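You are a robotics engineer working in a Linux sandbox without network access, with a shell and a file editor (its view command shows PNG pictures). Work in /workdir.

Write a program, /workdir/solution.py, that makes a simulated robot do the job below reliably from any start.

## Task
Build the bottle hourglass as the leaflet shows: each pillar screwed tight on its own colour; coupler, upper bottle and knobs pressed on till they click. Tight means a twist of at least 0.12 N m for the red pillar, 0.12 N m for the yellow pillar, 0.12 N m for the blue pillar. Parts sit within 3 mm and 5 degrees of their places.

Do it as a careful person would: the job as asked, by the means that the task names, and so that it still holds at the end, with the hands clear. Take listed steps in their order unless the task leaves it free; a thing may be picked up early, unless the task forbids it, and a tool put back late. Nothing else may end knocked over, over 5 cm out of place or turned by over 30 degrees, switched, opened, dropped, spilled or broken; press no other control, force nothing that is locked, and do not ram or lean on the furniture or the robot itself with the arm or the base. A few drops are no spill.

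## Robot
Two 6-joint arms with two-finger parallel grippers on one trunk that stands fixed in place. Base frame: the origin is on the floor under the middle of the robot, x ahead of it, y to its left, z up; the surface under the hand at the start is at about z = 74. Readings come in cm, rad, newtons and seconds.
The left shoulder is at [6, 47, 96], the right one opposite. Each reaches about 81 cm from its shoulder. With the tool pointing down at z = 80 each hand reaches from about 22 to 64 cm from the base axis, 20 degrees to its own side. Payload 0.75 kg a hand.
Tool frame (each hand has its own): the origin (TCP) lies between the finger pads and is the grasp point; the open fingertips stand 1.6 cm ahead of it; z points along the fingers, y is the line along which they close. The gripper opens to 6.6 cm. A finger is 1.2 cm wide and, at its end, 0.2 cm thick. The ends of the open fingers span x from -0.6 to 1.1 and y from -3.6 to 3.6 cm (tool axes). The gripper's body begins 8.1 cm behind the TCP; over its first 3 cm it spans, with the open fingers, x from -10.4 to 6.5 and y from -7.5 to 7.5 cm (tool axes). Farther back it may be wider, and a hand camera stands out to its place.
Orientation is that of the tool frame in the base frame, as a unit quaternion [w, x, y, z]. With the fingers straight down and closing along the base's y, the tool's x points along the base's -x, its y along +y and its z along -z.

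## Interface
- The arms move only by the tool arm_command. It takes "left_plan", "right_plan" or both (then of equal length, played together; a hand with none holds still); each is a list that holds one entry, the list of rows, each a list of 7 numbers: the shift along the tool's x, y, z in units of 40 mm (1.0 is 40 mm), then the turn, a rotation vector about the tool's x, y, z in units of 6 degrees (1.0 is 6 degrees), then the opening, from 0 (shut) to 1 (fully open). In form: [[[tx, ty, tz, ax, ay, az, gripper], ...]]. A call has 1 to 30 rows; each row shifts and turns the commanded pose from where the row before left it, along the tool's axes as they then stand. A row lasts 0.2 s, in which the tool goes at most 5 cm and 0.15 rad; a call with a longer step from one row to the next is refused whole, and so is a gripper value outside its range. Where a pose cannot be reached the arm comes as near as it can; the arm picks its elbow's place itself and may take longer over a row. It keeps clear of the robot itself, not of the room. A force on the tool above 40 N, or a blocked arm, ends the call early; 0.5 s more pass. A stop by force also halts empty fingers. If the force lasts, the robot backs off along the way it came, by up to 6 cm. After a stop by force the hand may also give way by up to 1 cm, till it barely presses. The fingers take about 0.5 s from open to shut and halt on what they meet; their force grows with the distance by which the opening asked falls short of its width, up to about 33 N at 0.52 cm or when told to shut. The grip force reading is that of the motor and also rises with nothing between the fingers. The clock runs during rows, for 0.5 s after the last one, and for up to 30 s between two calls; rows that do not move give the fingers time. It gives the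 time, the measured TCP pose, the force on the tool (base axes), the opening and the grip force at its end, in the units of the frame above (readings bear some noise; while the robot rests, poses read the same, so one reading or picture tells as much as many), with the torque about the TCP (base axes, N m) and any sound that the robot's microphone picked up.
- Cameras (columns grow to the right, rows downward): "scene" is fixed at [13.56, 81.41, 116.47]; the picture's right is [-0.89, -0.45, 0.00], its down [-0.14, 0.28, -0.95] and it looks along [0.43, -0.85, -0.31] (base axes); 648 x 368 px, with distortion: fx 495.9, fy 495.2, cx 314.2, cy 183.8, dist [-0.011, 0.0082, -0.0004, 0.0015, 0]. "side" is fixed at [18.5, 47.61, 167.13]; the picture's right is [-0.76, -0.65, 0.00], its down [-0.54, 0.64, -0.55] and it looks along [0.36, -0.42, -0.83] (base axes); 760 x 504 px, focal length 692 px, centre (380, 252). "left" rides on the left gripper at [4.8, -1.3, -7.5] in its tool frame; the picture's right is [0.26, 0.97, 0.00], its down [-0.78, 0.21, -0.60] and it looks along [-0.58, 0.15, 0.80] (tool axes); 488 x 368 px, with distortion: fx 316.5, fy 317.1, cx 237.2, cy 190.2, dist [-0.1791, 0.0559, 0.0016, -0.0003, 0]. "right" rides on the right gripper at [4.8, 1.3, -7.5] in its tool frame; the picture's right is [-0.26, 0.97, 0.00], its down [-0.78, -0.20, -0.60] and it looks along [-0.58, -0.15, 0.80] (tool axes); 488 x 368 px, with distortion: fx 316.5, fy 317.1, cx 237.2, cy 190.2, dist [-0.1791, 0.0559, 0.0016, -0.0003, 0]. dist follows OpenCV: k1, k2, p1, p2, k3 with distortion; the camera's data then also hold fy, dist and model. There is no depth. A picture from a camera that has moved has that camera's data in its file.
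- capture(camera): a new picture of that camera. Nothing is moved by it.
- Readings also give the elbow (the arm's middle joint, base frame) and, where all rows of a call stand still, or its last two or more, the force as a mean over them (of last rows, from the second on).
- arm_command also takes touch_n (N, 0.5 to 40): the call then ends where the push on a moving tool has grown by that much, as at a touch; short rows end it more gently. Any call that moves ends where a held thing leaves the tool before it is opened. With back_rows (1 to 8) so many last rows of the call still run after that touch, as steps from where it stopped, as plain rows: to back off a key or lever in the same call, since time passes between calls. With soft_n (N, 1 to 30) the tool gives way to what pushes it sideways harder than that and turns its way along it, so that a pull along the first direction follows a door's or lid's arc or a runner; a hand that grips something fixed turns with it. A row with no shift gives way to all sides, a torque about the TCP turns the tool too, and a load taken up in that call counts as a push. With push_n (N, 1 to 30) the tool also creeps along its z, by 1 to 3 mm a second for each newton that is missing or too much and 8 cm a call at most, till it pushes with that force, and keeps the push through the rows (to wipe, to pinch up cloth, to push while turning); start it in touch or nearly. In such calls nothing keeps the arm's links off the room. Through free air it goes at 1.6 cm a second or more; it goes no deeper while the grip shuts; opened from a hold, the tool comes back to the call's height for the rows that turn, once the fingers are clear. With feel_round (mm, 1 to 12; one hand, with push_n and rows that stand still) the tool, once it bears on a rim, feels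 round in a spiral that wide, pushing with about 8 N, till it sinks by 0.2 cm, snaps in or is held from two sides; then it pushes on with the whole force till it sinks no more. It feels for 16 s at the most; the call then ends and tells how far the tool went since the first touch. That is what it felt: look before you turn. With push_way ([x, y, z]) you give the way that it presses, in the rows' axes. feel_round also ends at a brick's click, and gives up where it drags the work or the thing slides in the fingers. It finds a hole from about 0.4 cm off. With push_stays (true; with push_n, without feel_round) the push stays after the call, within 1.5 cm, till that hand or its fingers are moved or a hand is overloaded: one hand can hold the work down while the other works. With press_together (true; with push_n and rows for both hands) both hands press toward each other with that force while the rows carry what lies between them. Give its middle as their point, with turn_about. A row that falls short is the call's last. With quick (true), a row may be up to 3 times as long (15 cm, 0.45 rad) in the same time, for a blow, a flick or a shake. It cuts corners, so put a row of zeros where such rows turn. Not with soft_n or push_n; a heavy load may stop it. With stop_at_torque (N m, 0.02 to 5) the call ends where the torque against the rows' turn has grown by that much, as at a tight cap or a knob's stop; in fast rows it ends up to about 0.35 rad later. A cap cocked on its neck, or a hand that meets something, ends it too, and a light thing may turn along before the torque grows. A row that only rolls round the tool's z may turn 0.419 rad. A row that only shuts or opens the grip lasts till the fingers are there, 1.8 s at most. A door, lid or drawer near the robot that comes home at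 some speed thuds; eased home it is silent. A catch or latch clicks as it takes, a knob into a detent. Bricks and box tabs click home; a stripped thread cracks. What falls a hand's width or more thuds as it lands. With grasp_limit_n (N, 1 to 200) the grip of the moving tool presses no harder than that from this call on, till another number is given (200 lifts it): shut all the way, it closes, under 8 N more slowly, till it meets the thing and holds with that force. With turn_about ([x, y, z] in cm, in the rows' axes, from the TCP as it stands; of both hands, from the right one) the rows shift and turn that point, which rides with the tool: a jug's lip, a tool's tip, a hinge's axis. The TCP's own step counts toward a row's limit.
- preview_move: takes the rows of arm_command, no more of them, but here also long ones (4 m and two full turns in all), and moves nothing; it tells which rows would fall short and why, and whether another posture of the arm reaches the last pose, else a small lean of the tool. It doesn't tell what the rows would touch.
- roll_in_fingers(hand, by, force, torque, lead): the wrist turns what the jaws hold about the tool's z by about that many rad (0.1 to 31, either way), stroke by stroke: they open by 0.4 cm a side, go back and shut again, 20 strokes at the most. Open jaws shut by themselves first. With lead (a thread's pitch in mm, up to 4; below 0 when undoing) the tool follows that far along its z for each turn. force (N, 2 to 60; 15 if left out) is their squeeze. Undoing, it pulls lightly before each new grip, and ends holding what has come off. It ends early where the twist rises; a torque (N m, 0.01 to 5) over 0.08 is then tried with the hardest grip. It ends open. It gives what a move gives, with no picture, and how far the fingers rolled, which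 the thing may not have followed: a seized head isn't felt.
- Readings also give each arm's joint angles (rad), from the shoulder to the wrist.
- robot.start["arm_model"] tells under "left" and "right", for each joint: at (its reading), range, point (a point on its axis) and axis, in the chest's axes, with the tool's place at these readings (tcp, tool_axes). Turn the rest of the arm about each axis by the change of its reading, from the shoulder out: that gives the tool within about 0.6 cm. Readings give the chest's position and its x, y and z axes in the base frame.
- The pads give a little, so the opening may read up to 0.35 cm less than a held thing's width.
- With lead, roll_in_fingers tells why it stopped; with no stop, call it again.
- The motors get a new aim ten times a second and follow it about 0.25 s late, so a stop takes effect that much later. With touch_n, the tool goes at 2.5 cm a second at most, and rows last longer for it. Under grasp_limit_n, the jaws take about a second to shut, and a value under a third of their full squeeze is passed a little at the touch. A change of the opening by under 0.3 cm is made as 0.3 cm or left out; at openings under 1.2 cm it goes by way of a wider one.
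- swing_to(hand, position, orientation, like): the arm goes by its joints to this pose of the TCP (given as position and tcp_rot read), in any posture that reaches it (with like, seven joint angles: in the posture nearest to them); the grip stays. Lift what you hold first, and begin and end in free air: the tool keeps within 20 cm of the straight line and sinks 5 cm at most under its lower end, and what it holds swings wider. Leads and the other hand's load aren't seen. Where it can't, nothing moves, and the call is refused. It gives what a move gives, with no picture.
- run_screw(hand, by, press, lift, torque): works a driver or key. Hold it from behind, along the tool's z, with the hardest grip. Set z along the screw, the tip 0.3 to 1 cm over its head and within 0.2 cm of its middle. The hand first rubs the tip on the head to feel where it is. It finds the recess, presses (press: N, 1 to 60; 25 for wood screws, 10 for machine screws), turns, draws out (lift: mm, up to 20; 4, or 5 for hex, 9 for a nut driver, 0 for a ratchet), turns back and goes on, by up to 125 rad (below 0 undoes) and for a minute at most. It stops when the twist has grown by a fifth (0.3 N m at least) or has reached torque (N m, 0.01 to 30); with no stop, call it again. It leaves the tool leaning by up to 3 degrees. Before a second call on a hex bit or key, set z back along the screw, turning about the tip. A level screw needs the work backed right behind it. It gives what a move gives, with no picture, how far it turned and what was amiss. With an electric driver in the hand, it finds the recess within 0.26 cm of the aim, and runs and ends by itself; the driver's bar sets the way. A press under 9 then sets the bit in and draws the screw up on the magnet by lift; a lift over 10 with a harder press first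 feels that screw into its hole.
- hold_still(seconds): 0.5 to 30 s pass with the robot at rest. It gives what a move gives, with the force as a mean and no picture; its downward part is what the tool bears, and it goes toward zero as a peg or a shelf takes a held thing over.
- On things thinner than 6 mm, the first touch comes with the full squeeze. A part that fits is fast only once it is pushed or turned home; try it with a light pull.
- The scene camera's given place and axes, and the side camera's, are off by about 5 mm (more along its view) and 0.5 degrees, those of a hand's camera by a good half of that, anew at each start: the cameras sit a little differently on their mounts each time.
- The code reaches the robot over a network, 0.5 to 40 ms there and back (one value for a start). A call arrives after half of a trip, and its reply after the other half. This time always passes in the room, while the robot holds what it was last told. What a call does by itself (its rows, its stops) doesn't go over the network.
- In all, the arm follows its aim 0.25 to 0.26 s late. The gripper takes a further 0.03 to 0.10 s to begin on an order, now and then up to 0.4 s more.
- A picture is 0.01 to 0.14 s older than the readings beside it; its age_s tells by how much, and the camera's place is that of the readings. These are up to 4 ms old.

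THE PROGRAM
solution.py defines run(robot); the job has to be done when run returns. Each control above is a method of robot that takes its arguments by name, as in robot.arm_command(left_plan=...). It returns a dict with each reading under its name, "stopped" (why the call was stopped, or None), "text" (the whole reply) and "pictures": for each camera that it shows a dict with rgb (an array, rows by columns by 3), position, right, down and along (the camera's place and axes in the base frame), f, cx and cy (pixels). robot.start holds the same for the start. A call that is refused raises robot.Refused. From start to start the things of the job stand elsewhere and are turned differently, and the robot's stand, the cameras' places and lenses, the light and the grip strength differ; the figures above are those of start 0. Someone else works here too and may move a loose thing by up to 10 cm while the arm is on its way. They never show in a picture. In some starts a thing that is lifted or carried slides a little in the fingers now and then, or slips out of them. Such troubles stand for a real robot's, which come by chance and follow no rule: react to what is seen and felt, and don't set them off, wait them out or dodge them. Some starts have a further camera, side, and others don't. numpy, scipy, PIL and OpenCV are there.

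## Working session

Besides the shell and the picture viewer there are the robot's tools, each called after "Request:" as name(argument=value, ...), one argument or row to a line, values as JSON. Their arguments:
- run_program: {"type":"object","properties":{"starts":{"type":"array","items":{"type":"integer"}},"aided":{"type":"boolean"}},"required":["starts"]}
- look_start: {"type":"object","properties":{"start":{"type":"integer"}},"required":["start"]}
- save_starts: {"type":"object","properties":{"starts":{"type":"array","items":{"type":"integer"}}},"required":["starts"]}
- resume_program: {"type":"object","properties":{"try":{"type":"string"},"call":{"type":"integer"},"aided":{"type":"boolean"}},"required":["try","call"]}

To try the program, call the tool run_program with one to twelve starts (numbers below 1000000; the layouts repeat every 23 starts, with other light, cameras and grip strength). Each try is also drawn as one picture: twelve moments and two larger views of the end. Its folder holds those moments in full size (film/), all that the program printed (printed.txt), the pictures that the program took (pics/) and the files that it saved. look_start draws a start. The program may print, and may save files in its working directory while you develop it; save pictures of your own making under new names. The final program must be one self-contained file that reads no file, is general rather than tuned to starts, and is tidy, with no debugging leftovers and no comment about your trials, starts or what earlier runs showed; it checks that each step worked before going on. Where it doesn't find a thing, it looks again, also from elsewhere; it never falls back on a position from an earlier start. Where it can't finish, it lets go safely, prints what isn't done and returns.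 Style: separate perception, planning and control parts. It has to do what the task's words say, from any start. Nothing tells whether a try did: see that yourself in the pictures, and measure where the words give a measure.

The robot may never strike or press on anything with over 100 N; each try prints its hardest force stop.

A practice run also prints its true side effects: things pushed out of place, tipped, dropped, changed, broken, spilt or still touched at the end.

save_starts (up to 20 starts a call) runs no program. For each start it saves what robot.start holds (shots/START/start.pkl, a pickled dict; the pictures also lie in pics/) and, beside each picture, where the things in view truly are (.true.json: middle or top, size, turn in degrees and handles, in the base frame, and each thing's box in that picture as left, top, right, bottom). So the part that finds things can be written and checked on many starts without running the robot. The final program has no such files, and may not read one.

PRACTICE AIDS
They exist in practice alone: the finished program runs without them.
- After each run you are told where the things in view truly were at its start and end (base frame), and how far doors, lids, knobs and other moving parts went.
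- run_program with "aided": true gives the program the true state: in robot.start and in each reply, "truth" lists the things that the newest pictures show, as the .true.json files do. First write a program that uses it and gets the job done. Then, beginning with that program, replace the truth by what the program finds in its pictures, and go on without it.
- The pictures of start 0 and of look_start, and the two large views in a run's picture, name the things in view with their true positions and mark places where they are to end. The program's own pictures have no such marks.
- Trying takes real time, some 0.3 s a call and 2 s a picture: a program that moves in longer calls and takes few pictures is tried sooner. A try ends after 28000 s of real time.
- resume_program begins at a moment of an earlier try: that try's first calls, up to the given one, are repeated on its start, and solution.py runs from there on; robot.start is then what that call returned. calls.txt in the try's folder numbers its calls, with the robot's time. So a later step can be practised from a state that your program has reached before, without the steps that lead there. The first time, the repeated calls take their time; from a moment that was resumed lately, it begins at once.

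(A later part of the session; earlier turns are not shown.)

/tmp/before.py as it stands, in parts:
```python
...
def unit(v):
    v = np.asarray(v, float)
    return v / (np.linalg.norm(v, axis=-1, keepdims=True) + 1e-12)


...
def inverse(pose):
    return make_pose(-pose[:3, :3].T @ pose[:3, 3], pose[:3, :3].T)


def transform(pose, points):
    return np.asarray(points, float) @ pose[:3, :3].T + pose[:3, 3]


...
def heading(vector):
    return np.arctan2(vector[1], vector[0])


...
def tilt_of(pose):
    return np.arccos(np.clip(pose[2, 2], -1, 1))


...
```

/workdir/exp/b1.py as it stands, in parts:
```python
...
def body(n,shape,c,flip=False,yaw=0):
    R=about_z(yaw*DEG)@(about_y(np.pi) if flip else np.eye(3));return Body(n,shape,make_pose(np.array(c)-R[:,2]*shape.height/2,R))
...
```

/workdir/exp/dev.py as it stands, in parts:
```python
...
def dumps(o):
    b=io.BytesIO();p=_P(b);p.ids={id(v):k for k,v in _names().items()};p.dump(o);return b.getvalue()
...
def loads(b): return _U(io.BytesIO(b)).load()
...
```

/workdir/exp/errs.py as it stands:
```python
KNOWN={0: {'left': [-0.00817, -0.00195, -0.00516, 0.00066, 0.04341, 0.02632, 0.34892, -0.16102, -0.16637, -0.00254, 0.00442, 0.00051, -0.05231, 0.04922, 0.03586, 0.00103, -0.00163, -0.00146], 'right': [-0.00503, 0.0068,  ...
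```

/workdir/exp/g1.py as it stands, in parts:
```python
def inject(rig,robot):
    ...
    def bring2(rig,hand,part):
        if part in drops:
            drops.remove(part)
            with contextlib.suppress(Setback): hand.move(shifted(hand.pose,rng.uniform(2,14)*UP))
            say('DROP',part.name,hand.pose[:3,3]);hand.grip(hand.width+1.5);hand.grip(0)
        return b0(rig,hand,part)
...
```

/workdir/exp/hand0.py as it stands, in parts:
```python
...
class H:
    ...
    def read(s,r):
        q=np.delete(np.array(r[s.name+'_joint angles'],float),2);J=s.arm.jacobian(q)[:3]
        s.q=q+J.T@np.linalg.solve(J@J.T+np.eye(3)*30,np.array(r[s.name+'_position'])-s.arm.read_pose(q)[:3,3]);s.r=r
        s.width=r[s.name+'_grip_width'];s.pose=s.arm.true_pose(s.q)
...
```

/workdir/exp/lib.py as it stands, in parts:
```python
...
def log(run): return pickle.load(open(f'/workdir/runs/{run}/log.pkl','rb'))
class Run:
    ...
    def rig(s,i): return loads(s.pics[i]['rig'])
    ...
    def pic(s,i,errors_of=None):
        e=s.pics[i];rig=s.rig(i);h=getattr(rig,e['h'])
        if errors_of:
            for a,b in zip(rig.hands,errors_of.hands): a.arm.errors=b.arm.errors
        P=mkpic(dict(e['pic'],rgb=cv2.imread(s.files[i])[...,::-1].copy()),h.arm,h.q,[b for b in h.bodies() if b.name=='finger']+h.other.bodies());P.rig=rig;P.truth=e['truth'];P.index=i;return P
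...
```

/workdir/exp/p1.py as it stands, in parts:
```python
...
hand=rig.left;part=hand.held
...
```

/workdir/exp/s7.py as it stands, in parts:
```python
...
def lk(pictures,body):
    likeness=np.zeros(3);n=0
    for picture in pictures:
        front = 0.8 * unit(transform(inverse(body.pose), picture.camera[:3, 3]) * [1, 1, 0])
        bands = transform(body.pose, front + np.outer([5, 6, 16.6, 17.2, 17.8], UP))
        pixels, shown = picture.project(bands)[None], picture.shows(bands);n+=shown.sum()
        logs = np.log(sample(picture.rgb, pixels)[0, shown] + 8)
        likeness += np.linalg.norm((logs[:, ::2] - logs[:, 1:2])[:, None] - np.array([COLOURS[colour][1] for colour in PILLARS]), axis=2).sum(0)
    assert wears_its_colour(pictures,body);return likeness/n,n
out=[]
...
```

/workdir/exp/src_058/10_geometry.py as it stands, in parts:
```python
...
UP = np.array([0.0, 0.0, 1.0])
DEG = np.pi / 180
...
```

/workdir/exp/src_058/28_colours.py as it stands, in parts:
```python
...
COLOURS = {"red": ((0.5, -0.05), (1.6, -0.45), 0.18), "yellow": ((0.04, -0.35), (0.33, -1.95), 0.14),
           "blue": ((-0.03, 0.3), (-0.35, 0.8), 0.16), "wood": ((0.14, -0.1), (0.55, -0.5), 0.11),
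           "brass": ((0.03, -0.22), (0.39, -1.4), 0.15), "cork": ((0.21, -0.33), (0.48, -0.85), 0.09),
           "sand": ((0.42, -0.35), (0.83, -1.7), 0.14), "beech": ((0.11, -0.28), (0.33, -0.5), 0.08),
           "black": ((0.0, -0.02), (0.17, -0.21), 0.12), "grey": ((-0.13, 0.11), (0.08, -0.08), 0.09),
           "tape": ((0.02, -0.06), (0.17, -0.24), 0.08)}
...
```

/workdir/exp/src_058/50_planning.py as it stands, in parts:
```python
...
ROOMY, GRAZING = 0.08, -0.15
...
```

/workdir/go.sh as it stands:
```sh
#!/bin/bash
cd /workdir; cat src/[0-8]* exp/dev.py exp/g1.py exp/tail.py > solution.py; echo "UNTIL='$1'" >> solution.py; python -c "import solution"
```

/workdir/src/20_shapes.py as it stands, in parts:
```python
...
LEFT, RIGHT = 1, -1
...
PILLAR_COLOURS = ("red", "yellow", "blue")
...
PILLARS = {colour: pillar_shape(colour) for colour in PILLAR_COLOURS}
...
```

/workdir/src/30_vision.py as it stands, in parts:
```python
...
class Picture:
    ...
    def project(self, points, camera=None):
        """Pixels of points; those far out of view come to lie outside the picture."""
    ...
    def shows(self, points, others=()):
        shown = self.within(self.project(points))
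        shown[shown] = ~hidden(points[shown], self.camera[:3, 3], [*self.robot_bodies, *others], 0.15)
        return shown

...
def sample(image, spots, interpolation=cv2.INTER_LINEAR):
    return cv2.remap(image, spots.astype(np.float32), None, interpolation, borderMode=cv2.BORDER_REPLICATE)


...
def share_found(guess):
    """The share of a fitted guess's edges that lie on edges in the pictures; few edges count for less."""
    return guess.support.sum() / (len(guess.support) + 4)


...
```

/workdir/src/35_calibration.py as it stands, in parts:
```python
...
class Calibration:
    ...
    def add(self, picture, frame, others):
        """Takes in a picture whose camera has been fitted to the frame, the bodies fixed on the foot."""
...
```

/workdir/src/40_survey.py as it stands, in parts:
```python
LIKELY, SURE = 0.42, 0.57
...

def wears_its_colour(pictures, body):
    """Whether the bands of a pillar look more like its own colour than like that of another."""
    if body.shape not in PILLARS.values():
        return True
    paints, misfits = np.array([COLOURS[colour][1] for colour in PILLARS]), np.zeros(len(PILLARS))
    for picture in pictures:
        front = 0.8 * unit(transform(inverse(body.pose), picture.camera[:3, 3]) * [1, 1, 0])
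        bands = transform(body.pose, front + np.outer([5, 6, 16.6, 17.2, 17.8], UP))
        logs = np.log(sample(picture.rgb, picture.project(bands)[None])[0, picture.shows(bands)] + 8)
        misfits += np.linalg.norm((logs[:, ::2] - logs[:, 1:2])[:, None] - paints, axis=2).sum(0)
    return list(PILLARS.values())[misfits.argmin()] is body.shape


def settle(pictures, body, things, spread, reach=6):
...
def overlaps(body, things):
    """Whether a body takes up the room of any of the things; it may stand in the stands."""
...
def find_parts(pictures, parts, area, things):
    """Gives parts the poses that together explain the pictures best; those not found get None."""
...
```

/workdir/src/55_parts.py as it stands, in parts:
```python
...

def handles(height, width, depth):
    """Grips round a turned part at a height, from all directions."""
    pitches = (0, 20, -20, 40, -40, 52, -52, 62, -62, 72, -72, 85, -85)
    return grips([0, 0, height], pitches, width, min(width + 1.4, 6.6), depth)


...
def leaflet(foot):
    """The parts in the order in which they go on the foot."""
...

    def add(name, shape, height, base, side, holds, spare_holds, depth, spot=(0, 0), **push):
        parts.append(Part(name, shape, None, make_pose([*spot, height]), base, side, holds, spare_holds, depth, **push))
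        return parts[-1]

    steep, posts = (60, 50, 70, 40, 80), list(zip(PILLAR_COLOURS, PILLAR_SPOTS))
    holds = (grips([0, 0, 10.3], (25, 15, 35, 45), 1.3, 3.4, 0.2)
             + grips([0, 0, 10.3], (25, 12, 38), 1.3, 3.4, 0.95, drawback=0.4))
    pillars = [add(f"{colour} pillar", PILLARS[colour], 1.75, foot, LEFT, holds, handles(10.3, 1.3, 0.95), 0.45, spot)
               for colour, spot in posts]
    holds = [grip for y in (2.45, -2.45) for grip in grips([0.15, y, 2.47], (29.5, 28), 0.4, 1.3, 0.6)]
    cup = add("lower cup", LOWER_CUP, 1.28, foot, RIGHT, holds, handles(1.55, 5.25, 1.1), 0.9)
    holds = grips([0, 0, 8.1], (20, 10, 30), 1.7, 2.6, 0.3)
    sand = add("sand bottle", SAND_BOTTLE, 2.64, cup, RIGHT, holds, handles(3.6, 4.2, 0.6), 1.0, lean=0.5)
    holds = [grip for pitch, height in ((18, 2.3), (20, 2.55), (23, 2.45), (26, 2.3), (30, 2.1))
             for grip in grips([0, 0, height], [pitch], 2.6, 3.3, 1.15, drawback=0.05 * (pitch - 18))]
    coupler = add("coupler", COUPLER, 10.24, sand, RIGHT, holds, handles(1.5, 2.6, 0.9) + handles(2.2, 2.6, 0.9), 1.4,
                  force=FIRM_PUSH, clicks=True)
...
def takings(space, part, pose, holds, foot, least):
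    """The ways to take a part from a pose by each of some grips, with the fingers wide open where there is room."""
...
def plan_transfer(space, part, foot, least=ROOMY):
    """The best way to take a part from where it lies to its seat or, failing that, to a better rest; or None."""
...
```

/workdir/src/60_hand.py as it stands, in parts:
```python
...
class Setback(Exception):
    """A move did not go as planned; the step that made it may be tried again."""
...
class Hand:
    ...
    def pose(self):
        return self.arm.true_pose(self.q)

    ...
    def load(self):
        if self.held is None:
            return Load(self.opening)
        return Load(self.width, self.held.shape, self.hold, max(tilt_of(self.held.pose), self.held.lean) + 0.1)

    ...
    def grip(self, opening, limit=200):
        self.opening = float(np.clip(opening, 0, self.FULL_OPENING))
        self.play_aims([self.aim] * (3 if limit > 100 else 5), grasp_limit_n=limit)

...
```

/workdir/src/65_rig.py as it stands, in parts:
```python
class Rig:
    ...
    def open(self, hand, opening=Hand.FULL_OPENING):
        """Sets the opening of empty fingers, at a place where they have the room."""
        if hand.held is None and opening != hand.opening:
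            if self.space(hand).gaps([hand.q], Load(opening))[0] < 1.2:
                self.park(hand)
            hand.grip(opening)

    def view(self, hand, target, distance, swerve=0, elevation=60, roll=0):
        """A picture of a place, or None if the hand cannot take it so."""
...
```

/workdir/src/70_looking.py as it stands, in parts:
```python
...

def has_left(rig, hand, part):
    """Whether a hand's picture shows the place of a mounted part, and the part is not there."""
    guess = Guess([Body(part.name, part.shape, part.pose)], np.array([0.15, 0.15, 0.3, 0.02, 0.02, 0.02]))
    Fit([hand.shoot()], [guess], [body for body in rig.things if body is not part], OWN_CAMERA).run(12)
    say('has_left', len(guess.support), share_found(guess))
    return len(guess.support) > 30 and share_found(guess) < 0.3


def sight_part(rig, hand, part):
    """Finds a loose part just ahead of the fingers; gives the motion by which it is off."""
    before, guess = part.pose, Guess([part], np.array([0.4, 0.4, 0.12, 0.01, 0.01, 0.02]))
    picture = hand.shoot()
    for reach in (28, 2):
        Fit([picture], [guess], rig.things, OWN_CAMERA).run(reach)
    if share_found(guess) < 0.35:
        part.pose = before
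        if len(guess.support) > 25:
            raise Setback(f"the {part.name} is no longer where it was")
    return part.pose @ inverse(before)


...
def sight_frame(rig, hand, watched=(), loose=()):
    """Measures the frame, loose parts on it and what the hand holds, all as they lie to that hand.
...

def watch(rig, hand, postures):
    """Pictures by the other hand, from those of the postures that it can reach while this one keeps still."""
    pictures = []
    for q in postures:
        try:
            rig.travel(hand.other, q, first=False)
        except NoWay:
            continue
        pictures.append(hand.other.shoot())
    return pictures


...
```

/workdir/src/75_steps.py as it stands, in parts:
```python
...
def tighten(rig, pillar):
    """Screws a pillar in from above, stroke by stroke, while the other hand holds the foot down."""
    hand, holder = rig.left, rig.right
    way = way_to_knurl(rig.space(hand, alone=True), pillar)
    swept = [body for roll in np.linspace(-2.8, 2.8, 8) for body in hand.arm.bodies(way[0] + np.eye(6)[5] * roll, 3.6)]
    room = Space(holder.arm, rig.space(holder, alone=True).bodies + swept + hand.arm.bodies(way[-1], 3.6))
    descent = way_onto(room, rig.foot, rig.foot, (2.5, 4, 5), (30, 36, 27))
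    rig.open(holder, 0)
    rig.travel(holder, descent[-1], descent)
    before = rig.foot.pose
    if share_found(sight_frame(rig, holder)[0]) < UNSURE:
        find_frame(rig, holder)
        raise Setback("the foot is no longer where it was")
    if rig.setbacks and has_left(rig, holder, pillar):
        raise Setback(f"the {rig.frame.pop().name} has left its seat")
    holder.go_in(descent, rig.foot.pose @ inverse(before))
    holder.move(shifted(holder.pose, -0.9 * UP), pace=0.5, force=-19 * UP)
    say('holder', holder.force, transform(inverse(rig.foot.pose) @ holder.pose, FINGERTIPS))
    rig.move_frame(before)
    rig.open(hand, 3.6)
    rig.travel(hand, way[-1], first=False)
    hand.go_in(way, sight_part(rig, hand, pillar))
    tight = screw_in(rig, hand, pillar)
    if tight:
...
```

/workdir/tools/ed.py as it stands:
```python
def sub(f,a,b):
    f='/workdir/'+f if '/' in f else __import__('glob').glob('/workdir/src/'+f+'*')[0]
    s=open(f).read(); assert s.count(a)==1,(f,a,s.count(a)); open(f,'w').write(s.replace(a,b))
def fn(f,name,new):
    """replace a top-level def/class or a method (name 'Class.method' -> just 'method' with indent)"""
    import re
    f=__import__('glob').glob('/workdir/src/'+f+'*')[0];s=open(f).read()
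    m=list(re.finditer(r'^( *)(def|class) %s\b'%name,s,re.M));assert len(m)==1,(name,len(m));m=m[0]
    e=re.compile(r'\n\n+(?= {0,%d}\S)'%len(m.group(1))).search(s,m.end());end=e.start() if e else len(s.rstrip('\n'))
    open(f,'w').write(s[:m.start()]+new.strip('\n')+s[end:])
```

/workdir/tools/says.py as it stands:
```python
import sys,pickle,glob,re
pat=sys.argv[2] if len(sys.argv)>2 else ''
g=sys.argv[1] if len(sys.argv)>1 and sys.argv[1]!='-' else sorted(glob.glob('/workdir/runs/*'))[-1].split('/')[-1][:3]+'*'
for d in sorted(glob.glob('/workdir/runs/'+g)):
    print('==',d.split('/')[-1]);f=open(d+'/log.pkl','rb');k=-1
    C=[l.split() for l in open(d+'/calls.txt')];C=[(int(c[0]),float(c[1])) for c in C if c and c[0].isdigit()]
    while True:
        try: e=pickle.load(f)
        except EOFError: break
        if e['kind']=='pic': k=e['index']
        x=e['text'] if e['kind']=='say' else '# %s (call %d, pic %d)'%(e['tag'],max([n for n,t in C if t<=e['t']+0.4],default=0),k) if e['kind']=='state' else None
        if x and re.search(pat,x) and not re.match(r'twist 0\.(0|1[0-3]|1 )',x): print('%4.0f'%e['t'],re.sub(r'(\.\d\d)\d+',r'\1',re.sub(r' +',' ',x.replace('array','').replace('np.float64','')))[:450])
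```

```bash
cd /workdir && python - <<'E'
exec(open('/workdir/tools/ed.py').read())
s=open('/workdir/src/70_looking.py').read()
a=s.index('def has_left');b=s.index('def sight_part')
s=s[:a]+s[b:]
s=s.replace('''def watch(rig, hand, postures):''','''def has_left(rig, hand, part):
    """Whether the frame is seen without a part that was put on it."""
    rig.view(hand, part.middle - 5 * UP, 27, 0, 50)
    frame, guess = sight_frame(rig, hand, loose=[part])
    part.pose = rig.foot.pose @ part.seat
    return share_found(frame) > LIKELY and len(guess.support) > 30 and share_found(guess) < 0.3


def watch(rig, hand, postures):''')
open('/workdir/src/70_looking.py','w').write(s)
sub('75',"""    if rig.setbacks and has_left(rig, holder, pillar):
        raise Setback(f"the {rig.frame.pop().name} has left its seat")
""","")
sub('75',"""    hand, holder = rig.left, rig.right
""","""    hand, holder = rig.left, rig.right
    if rig.setbacks and has_left(rig, hand, pillar):
        raise Setback(f"the {rig.frame.pop().name} has left its seat")
""")
E
cat > exp/s9.py <<'E'
exec(open('/workdir/exp/lib.py').read())
say=lambda *a:print(*a)
C=[('064_start1385',56,59,0),('064_start1394',77,80,1),('064_start1384',77,80,1),('064_start1382',183,186,8),('064_start1380',122,133,2),('064_start1391',150,156,2)]
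run,a,b,k=C[int(sys.argv[1])]
R=Run(run);Q=[R.pic(i) for i in range(a,b+1)];Q=[p for p in Q if p.arm.name=='left'];rig=Q[-1].rig;part=rig.parts[k]
last=R.rig(a-1).parts[k].middle if '1380' not in run else np.array([55,50])
if part in rig.frame: rig.frame.remove(part)
part.pose=None;rig.unseen=[]
area=[(m-16,m+16) for m in last[:2]];t=time.time()
find_parts(Q,[part],area,rig.things);print(run,part.middle,tilt_of(part.pose)/DEG,heading(part.pose[:,2])/DEG,time.time()-t)
for o in rig.parts:
    if o is not part and o.pose is not None and o not in rig.frame and overlaps(o,[part]): print('forget',o.name);o.pose=None
pickle.dump(dumps(rig),open(f'/tmp/rig{sys.argv[1]}.pkl','wb'))
space=rig.space(rig.left,[part],alone=True)
for least in (ROOMY,GRAZING):
    t=time.time();T=plan_transfer(space,part,rig.foot,least)
    print(least,T and (round(T.merit,2),T.rest is not None),'direct takings',len(list(takings(space,part,part.pose,part.grips,rig.foot,least))),'handles',len(list(takings(space,part,part.pose,part.handles,rig.foot,least))),round(time.time()-t))
    if T: break
E
for p in "0 1" "2 3" "4 5"; do for i in $p; do OMP_NUM_THREADS=1 python exp/s9.py $i > /tmp/s6_$i.txt 2>&1 & done; wait; done; cat /tmp/s6_*.txt
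```

```text
064_start1385 [51.48 30.22 76.07] 91.49443508175696 163.9092572052587 22.284509420394897
0.08 (np.float64(0.87), False) direct takings 5 handles 4 5
064_start1394 [56.5  28.88 75.87] 89.36709772707025 132.01153493250723 23.092750549316406
forget knob on the yellow pillar
0.08 (np.float64(0.74), False) direct takings 4 handles 4 4
064_start1384 [67.1  23.04 77.77] 103.05713725010767 72.53092240510345 19.872019290924072
0.08 None direct takings 0 handles 0 3
-0.15 (np.float64(-0.08), True) direct takings 0 handles 2 4
064_start1382 [52.6  12.34 76.51] 20.49330259559416 130.19028967318008 13.20896053314209
0.08 (np.float64(1.03), False) direct takings 10 handles 10 5
064_start1380 [54.92 52.93 75.1 ] 89.26563042922176 155.11687884230008 21.976906061172485
0.08 (np.float64(0.69), False) direct takings 3 handles 4 2
064_start1391 [24.84  6.09 76.62] 90.71300559371976 122.23833351756022 21.95435881614685
0.08 None direct takings 0 handles 0 1
-0.15 None direct takings 0 handles 0 1
```

```bash
cd /workdir && python - <<'E'
exec(open('/workdir/tools/ed.py').read())
sub('55',"""    pillars = [add(f"{colour} pillar", PILLARS[colour], 1.75, foot, LEFT, holds, handles(10.3, 1.3, 0.95), 0.45, spot)
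""","""    spare = [grip for height in (10.3, 14.3, 6.3, 3.3) for grip in handles(height, 1.3, 0.95, abs(height - 10.3) / 10)]
    pillars = [add(f"{colour} pillar", PILLARS[colour], 1.75, foot, LEFT, holds, spare, 0.45, spot)
""")
sub('55',"def handles(height, width, depth):","def handles(height, width, depth, drawback=0.0):")
sub('55',"min(width + 1.4, 6.6), depth)\n","min(width + 1.4, 6.6), depth, drawback=drawback)\n")
E
cat > exp/s10.py <<'E'
exec(open('/workdir/exp/lib.py').read())
for i,k in ((5,2),(2,1)):
    rig=loads(pickle.load(open(f'/tmp/rig{i}.pkl','rb')));part=rig.parts[k];part.handles=leaflet(rig.foot)[k].handles
    space=rig.space(rig.left,[part],alone=True);print(rig.foot.pose[:3,3],part.pose[:3,3],[(p.name,p.middle) for p in rig.frame])
    for least in (ROOMY,GRAZING):
        t=time.time();T=plan_transfer(space,part,rig.foot,least)
        print(least,T and (round(T.merit,2),T.rest is not None,T.grip.pose[:3,3]),'handles',[(round(float(t.merit),2),round(float(t.grip.pose[2,3]))) for t in takings(space,part,part.pose,part.handles,rig.foot,least)],round(time.time()-t))
        if T: break
E
python exp/s10.py
```

```text
[28.6   1.67 74.04] [30.9  -3.51 76.76] [('foot', array([28.6 ,  1.67, 75.14])), ('red pillar', array([32.17,  6.  , 86.84])), ('yellow pillar', array([23.11,  2.54, 86.86]))]
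0.08 (np.float64(-0.52), True, array([-0.95,  0.  , 14.65])) handles [(-0.34, 15)] 4
[30.63  2.72 73.98] [63.78 12.49 80.34] [('foot', array([30.63,  2.72, 75.08])), ('red pillar', array([36.06,  4.01, 86.79]))]
0.08 None handles [] 10
-0.15 (np.float64(-0.09), True, array([-1.01,  0.  , 10.3 ])) handles [(-0.11, 10), (-0.24, 10), (-0.45, 7), (-0.5, 6), (-0.8, 6), (-0.7, 4), (-0.81, 4), (-0.75, 3), (-0.96, 3)] 12
```

```bash
cd /workdir && python tools/says.py '064*' 'cpu' | paste - - - | cut -c1-60; python tools/says.py 064_start1380 'examined.*True|RETRY' | tail -15
```

```text
== 064_start1380	3065 cpu 4041.41	3065 cpu 4041.41
== 064_start1381	1871 cpu 362.52	1871 cpu 362.53
== 064_start1382	3017 cpu 779.28	3017 cpu 779.28
== 064_start1384	2515 cpu 129.12	2515 cpu 129.13
== 064_start1385	2575 cpu 118.97	2575 cpu 118.98
== 064_start1386	1647 cpu 283.53	1647 cpu 283.53
== 064_start1391	1079 cpu 253.42	1079 cpu 253.42
== 064_start1392	 991 cpu 99.44	 991 cpu 99.44
== 064_start1393	1818 cpu 314.51	1818 cpu 314.52
== 064_start1394	2675 cpu 139.50	2675 cpu 139.51
== 064_start1398	1660 cpu 294.46	1660 cpu 294.47
== 064_start1400	1728 cpu 308.33	1728 cpu 308.33
 578 RETRY the blue pillar slipped out of the fingers
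 843 RETRY the blue pillar is not to be seen
1049 RETRY the blue pillar is not to be seen
1364 RETRY the blue pillar is not to be seen
1640 RETRY the blue pillar is not to be seen
1817 examined blue pillar True [72.12 20.78 75.23] 88
1817 RETRY the blue pillar cannot be taken as it lies
2110 RETRY the blue pillar is not to be seen
2289 examined blue pillar True [71.59 20.44 75.18] 91
2289 RETRY the blue pillar cannot be taken as it lies
2293 examined blue pillar True [71.26 20.51 75.26] 93
2293 RETRY the blue pillar cannot be taken as it lies
2605 RETRY the blue pillar is not to be seen
2826 RETRY the blue pillar is not to be seen
3065 RETRY the blue pillar is not to be seen
```

```bash
cd /workdir && python - <<'E'
exec(open('/workdir/tools/ed.py').read())
fn('40','wears_its_colour','''def wears_its_colour(pictures, body):
    """Whether the bands of a pillar look more like its own paint than like another one or none."""
    if body.shape not in PILLARS.values():
        return True
    paints = (*PILLAR_COLOURS, "grey")
    misfits = np.zeros(len(paints))
    for picture in pictures:
        front = 0.8 * unit(transform(inverse(body.pose), picture.camera[:3, 3]) * [1, 1, 0])
        bands = transform(body.pose, front + np.outer([5, 6, 16.6, 17.2, 17.8], UP))
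        logs = np.log(sample(picture.rgb, picture.project(bands)[None])[0, picture.shows(bands)] + 8)
        misfits += [np.linalg.norm(logs[:, ::2] - logs[:, 1:2] - COLOURS[paint][1], axis=1).sum() for paint in paints]
    return PILLARS.get(paints[misfits.argmin()]) is body.shape
''')
s=open('/workdir/exp/g1.py').read()
s=s.replace("""            say('DROP',""","""            if hand.held is None: raise Setback('really slipped')
            say('DROP',""")
open('/workdir/exp/g1.py','w').write(s)
E
python exp/s7.py | tail -2; for p in "0 1" "2 4" "5"; do for i in $p; do OMP_NUM_THREADS=1 python exp/s9.py $i > /tmp/s6_$i.txt 2>&1 & done; wait; done; cat /tmp/s6_[01245].txt | grep 064; cat exp/m5.py | head -30
```

```text
1 1 33 own [0.72 0.91] other [2.44 2.56] n 10.0 ratio 4.189029116706708
1 2 32 own [0.14 0.26] other [2.31 2.43] n 10.0 ratio 45.32488367459293
064_start1385 [51.48 30.22 76.07] 91.49443508175696 163.9092572052587 18.85572600364685
064_start1394 [56.5  28.88 75.87] 89.36709772707025 132.01153493250723 18.328311443328857
064_start1384 [67.1  23.04 77.77] 103.05713725010767 72.53092240510345 21.167731523513794
064_start1380 [54.92 52.93 75.1 ] 89.26563042922176 155.11687884230008 19.794281482696533
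064_start1391 [24.84  6.09 76.62] 90.71300559371976 122.23833351756022 18.408849716186523
# survey regression on recorded runs
import os; os.environ['OMP_NUM_THREADS']='1'; os.environ['OPENBLAS_NUM_THREADS']='1'
exec(open('/workdir/exp/lib.py').read())
cv2.setNumThreads(1)
from multiprocessing import Pool
def job(d):
    R=Run(os.path.basename(d));t=[e for e in R.log if e['kind']=='state' and e['tag']=='surveyed'][0]['t'];S=R.state('surveyed')
    hs=[p['h'][0] for p in R.pics if p['t']<=t];k=''.join(hs).index('rl')+1
    T=true_bodies(truth0(R.start%23),align(R,S));out=[]
    for h in S.hands:
        P=[R.pic(i) for i in range(k,len(hs)) if hs[i]==h.name[0]][:9];side=h.arm.side
        parts=[p for p in S.parts if p.side==side]
        for p in parts: p.pose=None
        S.trays=[b for b in S.trays if b.pose[1,3]*side<0];F=find_tray(P,side,S.things);S.trays+=F
        pil=[b for b in T if b.shape in PILLARS.values()]
        if 0: out.append('sock %s'%np.array([min(np.linalg.norm((b.middle-f.middle)[:2]) for f in F) for b in pil]))
        find_parts(P,parts,[(31,71),sorted((2*side,50*side))],S.things);low=1
        for p in parts:
            if p.pose is None: out.append(p.name+' MISSING');continue
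            e=min([np.linalg.norm(b.middle-p.middle) for b in T if b.shape is p.shape or {b.shape,p.shape}=={LOWER_CUP,UPPER_CUP}] or [99]);ev=settle(P,Body('',p.shape,p.pose),[b for b in S.things if b is not p],[.1,.1,.1,.01,.01,.01])
            if e<1.3 and min([np.linalg.norm(b.middle-p.middle) for b in T if b.shape is p.shape] or [99])>1.3: out.append(p.name+' SWAPPED %.2f t%.0f'%(ev,tilt_of(p.pose)/DEG))
            if e>1.3: out.append('%s WRONG %.1f (%.2f)'%(p.name,e,ev))
            elif ev<0.57: out.append('%s %.2f'%(p.name[:5],ev))
    return R.name,out
if __name__=='__main__':
    with Pool(2) as P:
        for n,o in P.imap(job,sorted(glob.glob('/workdir/runs/'+sys.argv[1]))): print(n,*o,flush=True)
```

```bash
cd /workdir && timeout 560 python exp/m5.py '06[134]*' | awk 'NF>1'; echo done; ./go.sh '' && echo "INJECT=[[0,1,2],[4,5,6,8,8,12,13,14]];SWAPS=0" >> solution.py && python -c "import solution"
```

```text
061_start925 sand  0.55
061_start933 sand  0.56
063_start1381 coupl 0.49
063_start1392 lower cup SWAPPED 0.62 t0 upper cup SWAPPED 0.74 t0
063_start1393 sand  0.56
064_start1381 coupl 0.51
064_start1392 lower cup SWAPPED 0.62 t0 upper cup SWAPPED 0.73 t0
done
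```

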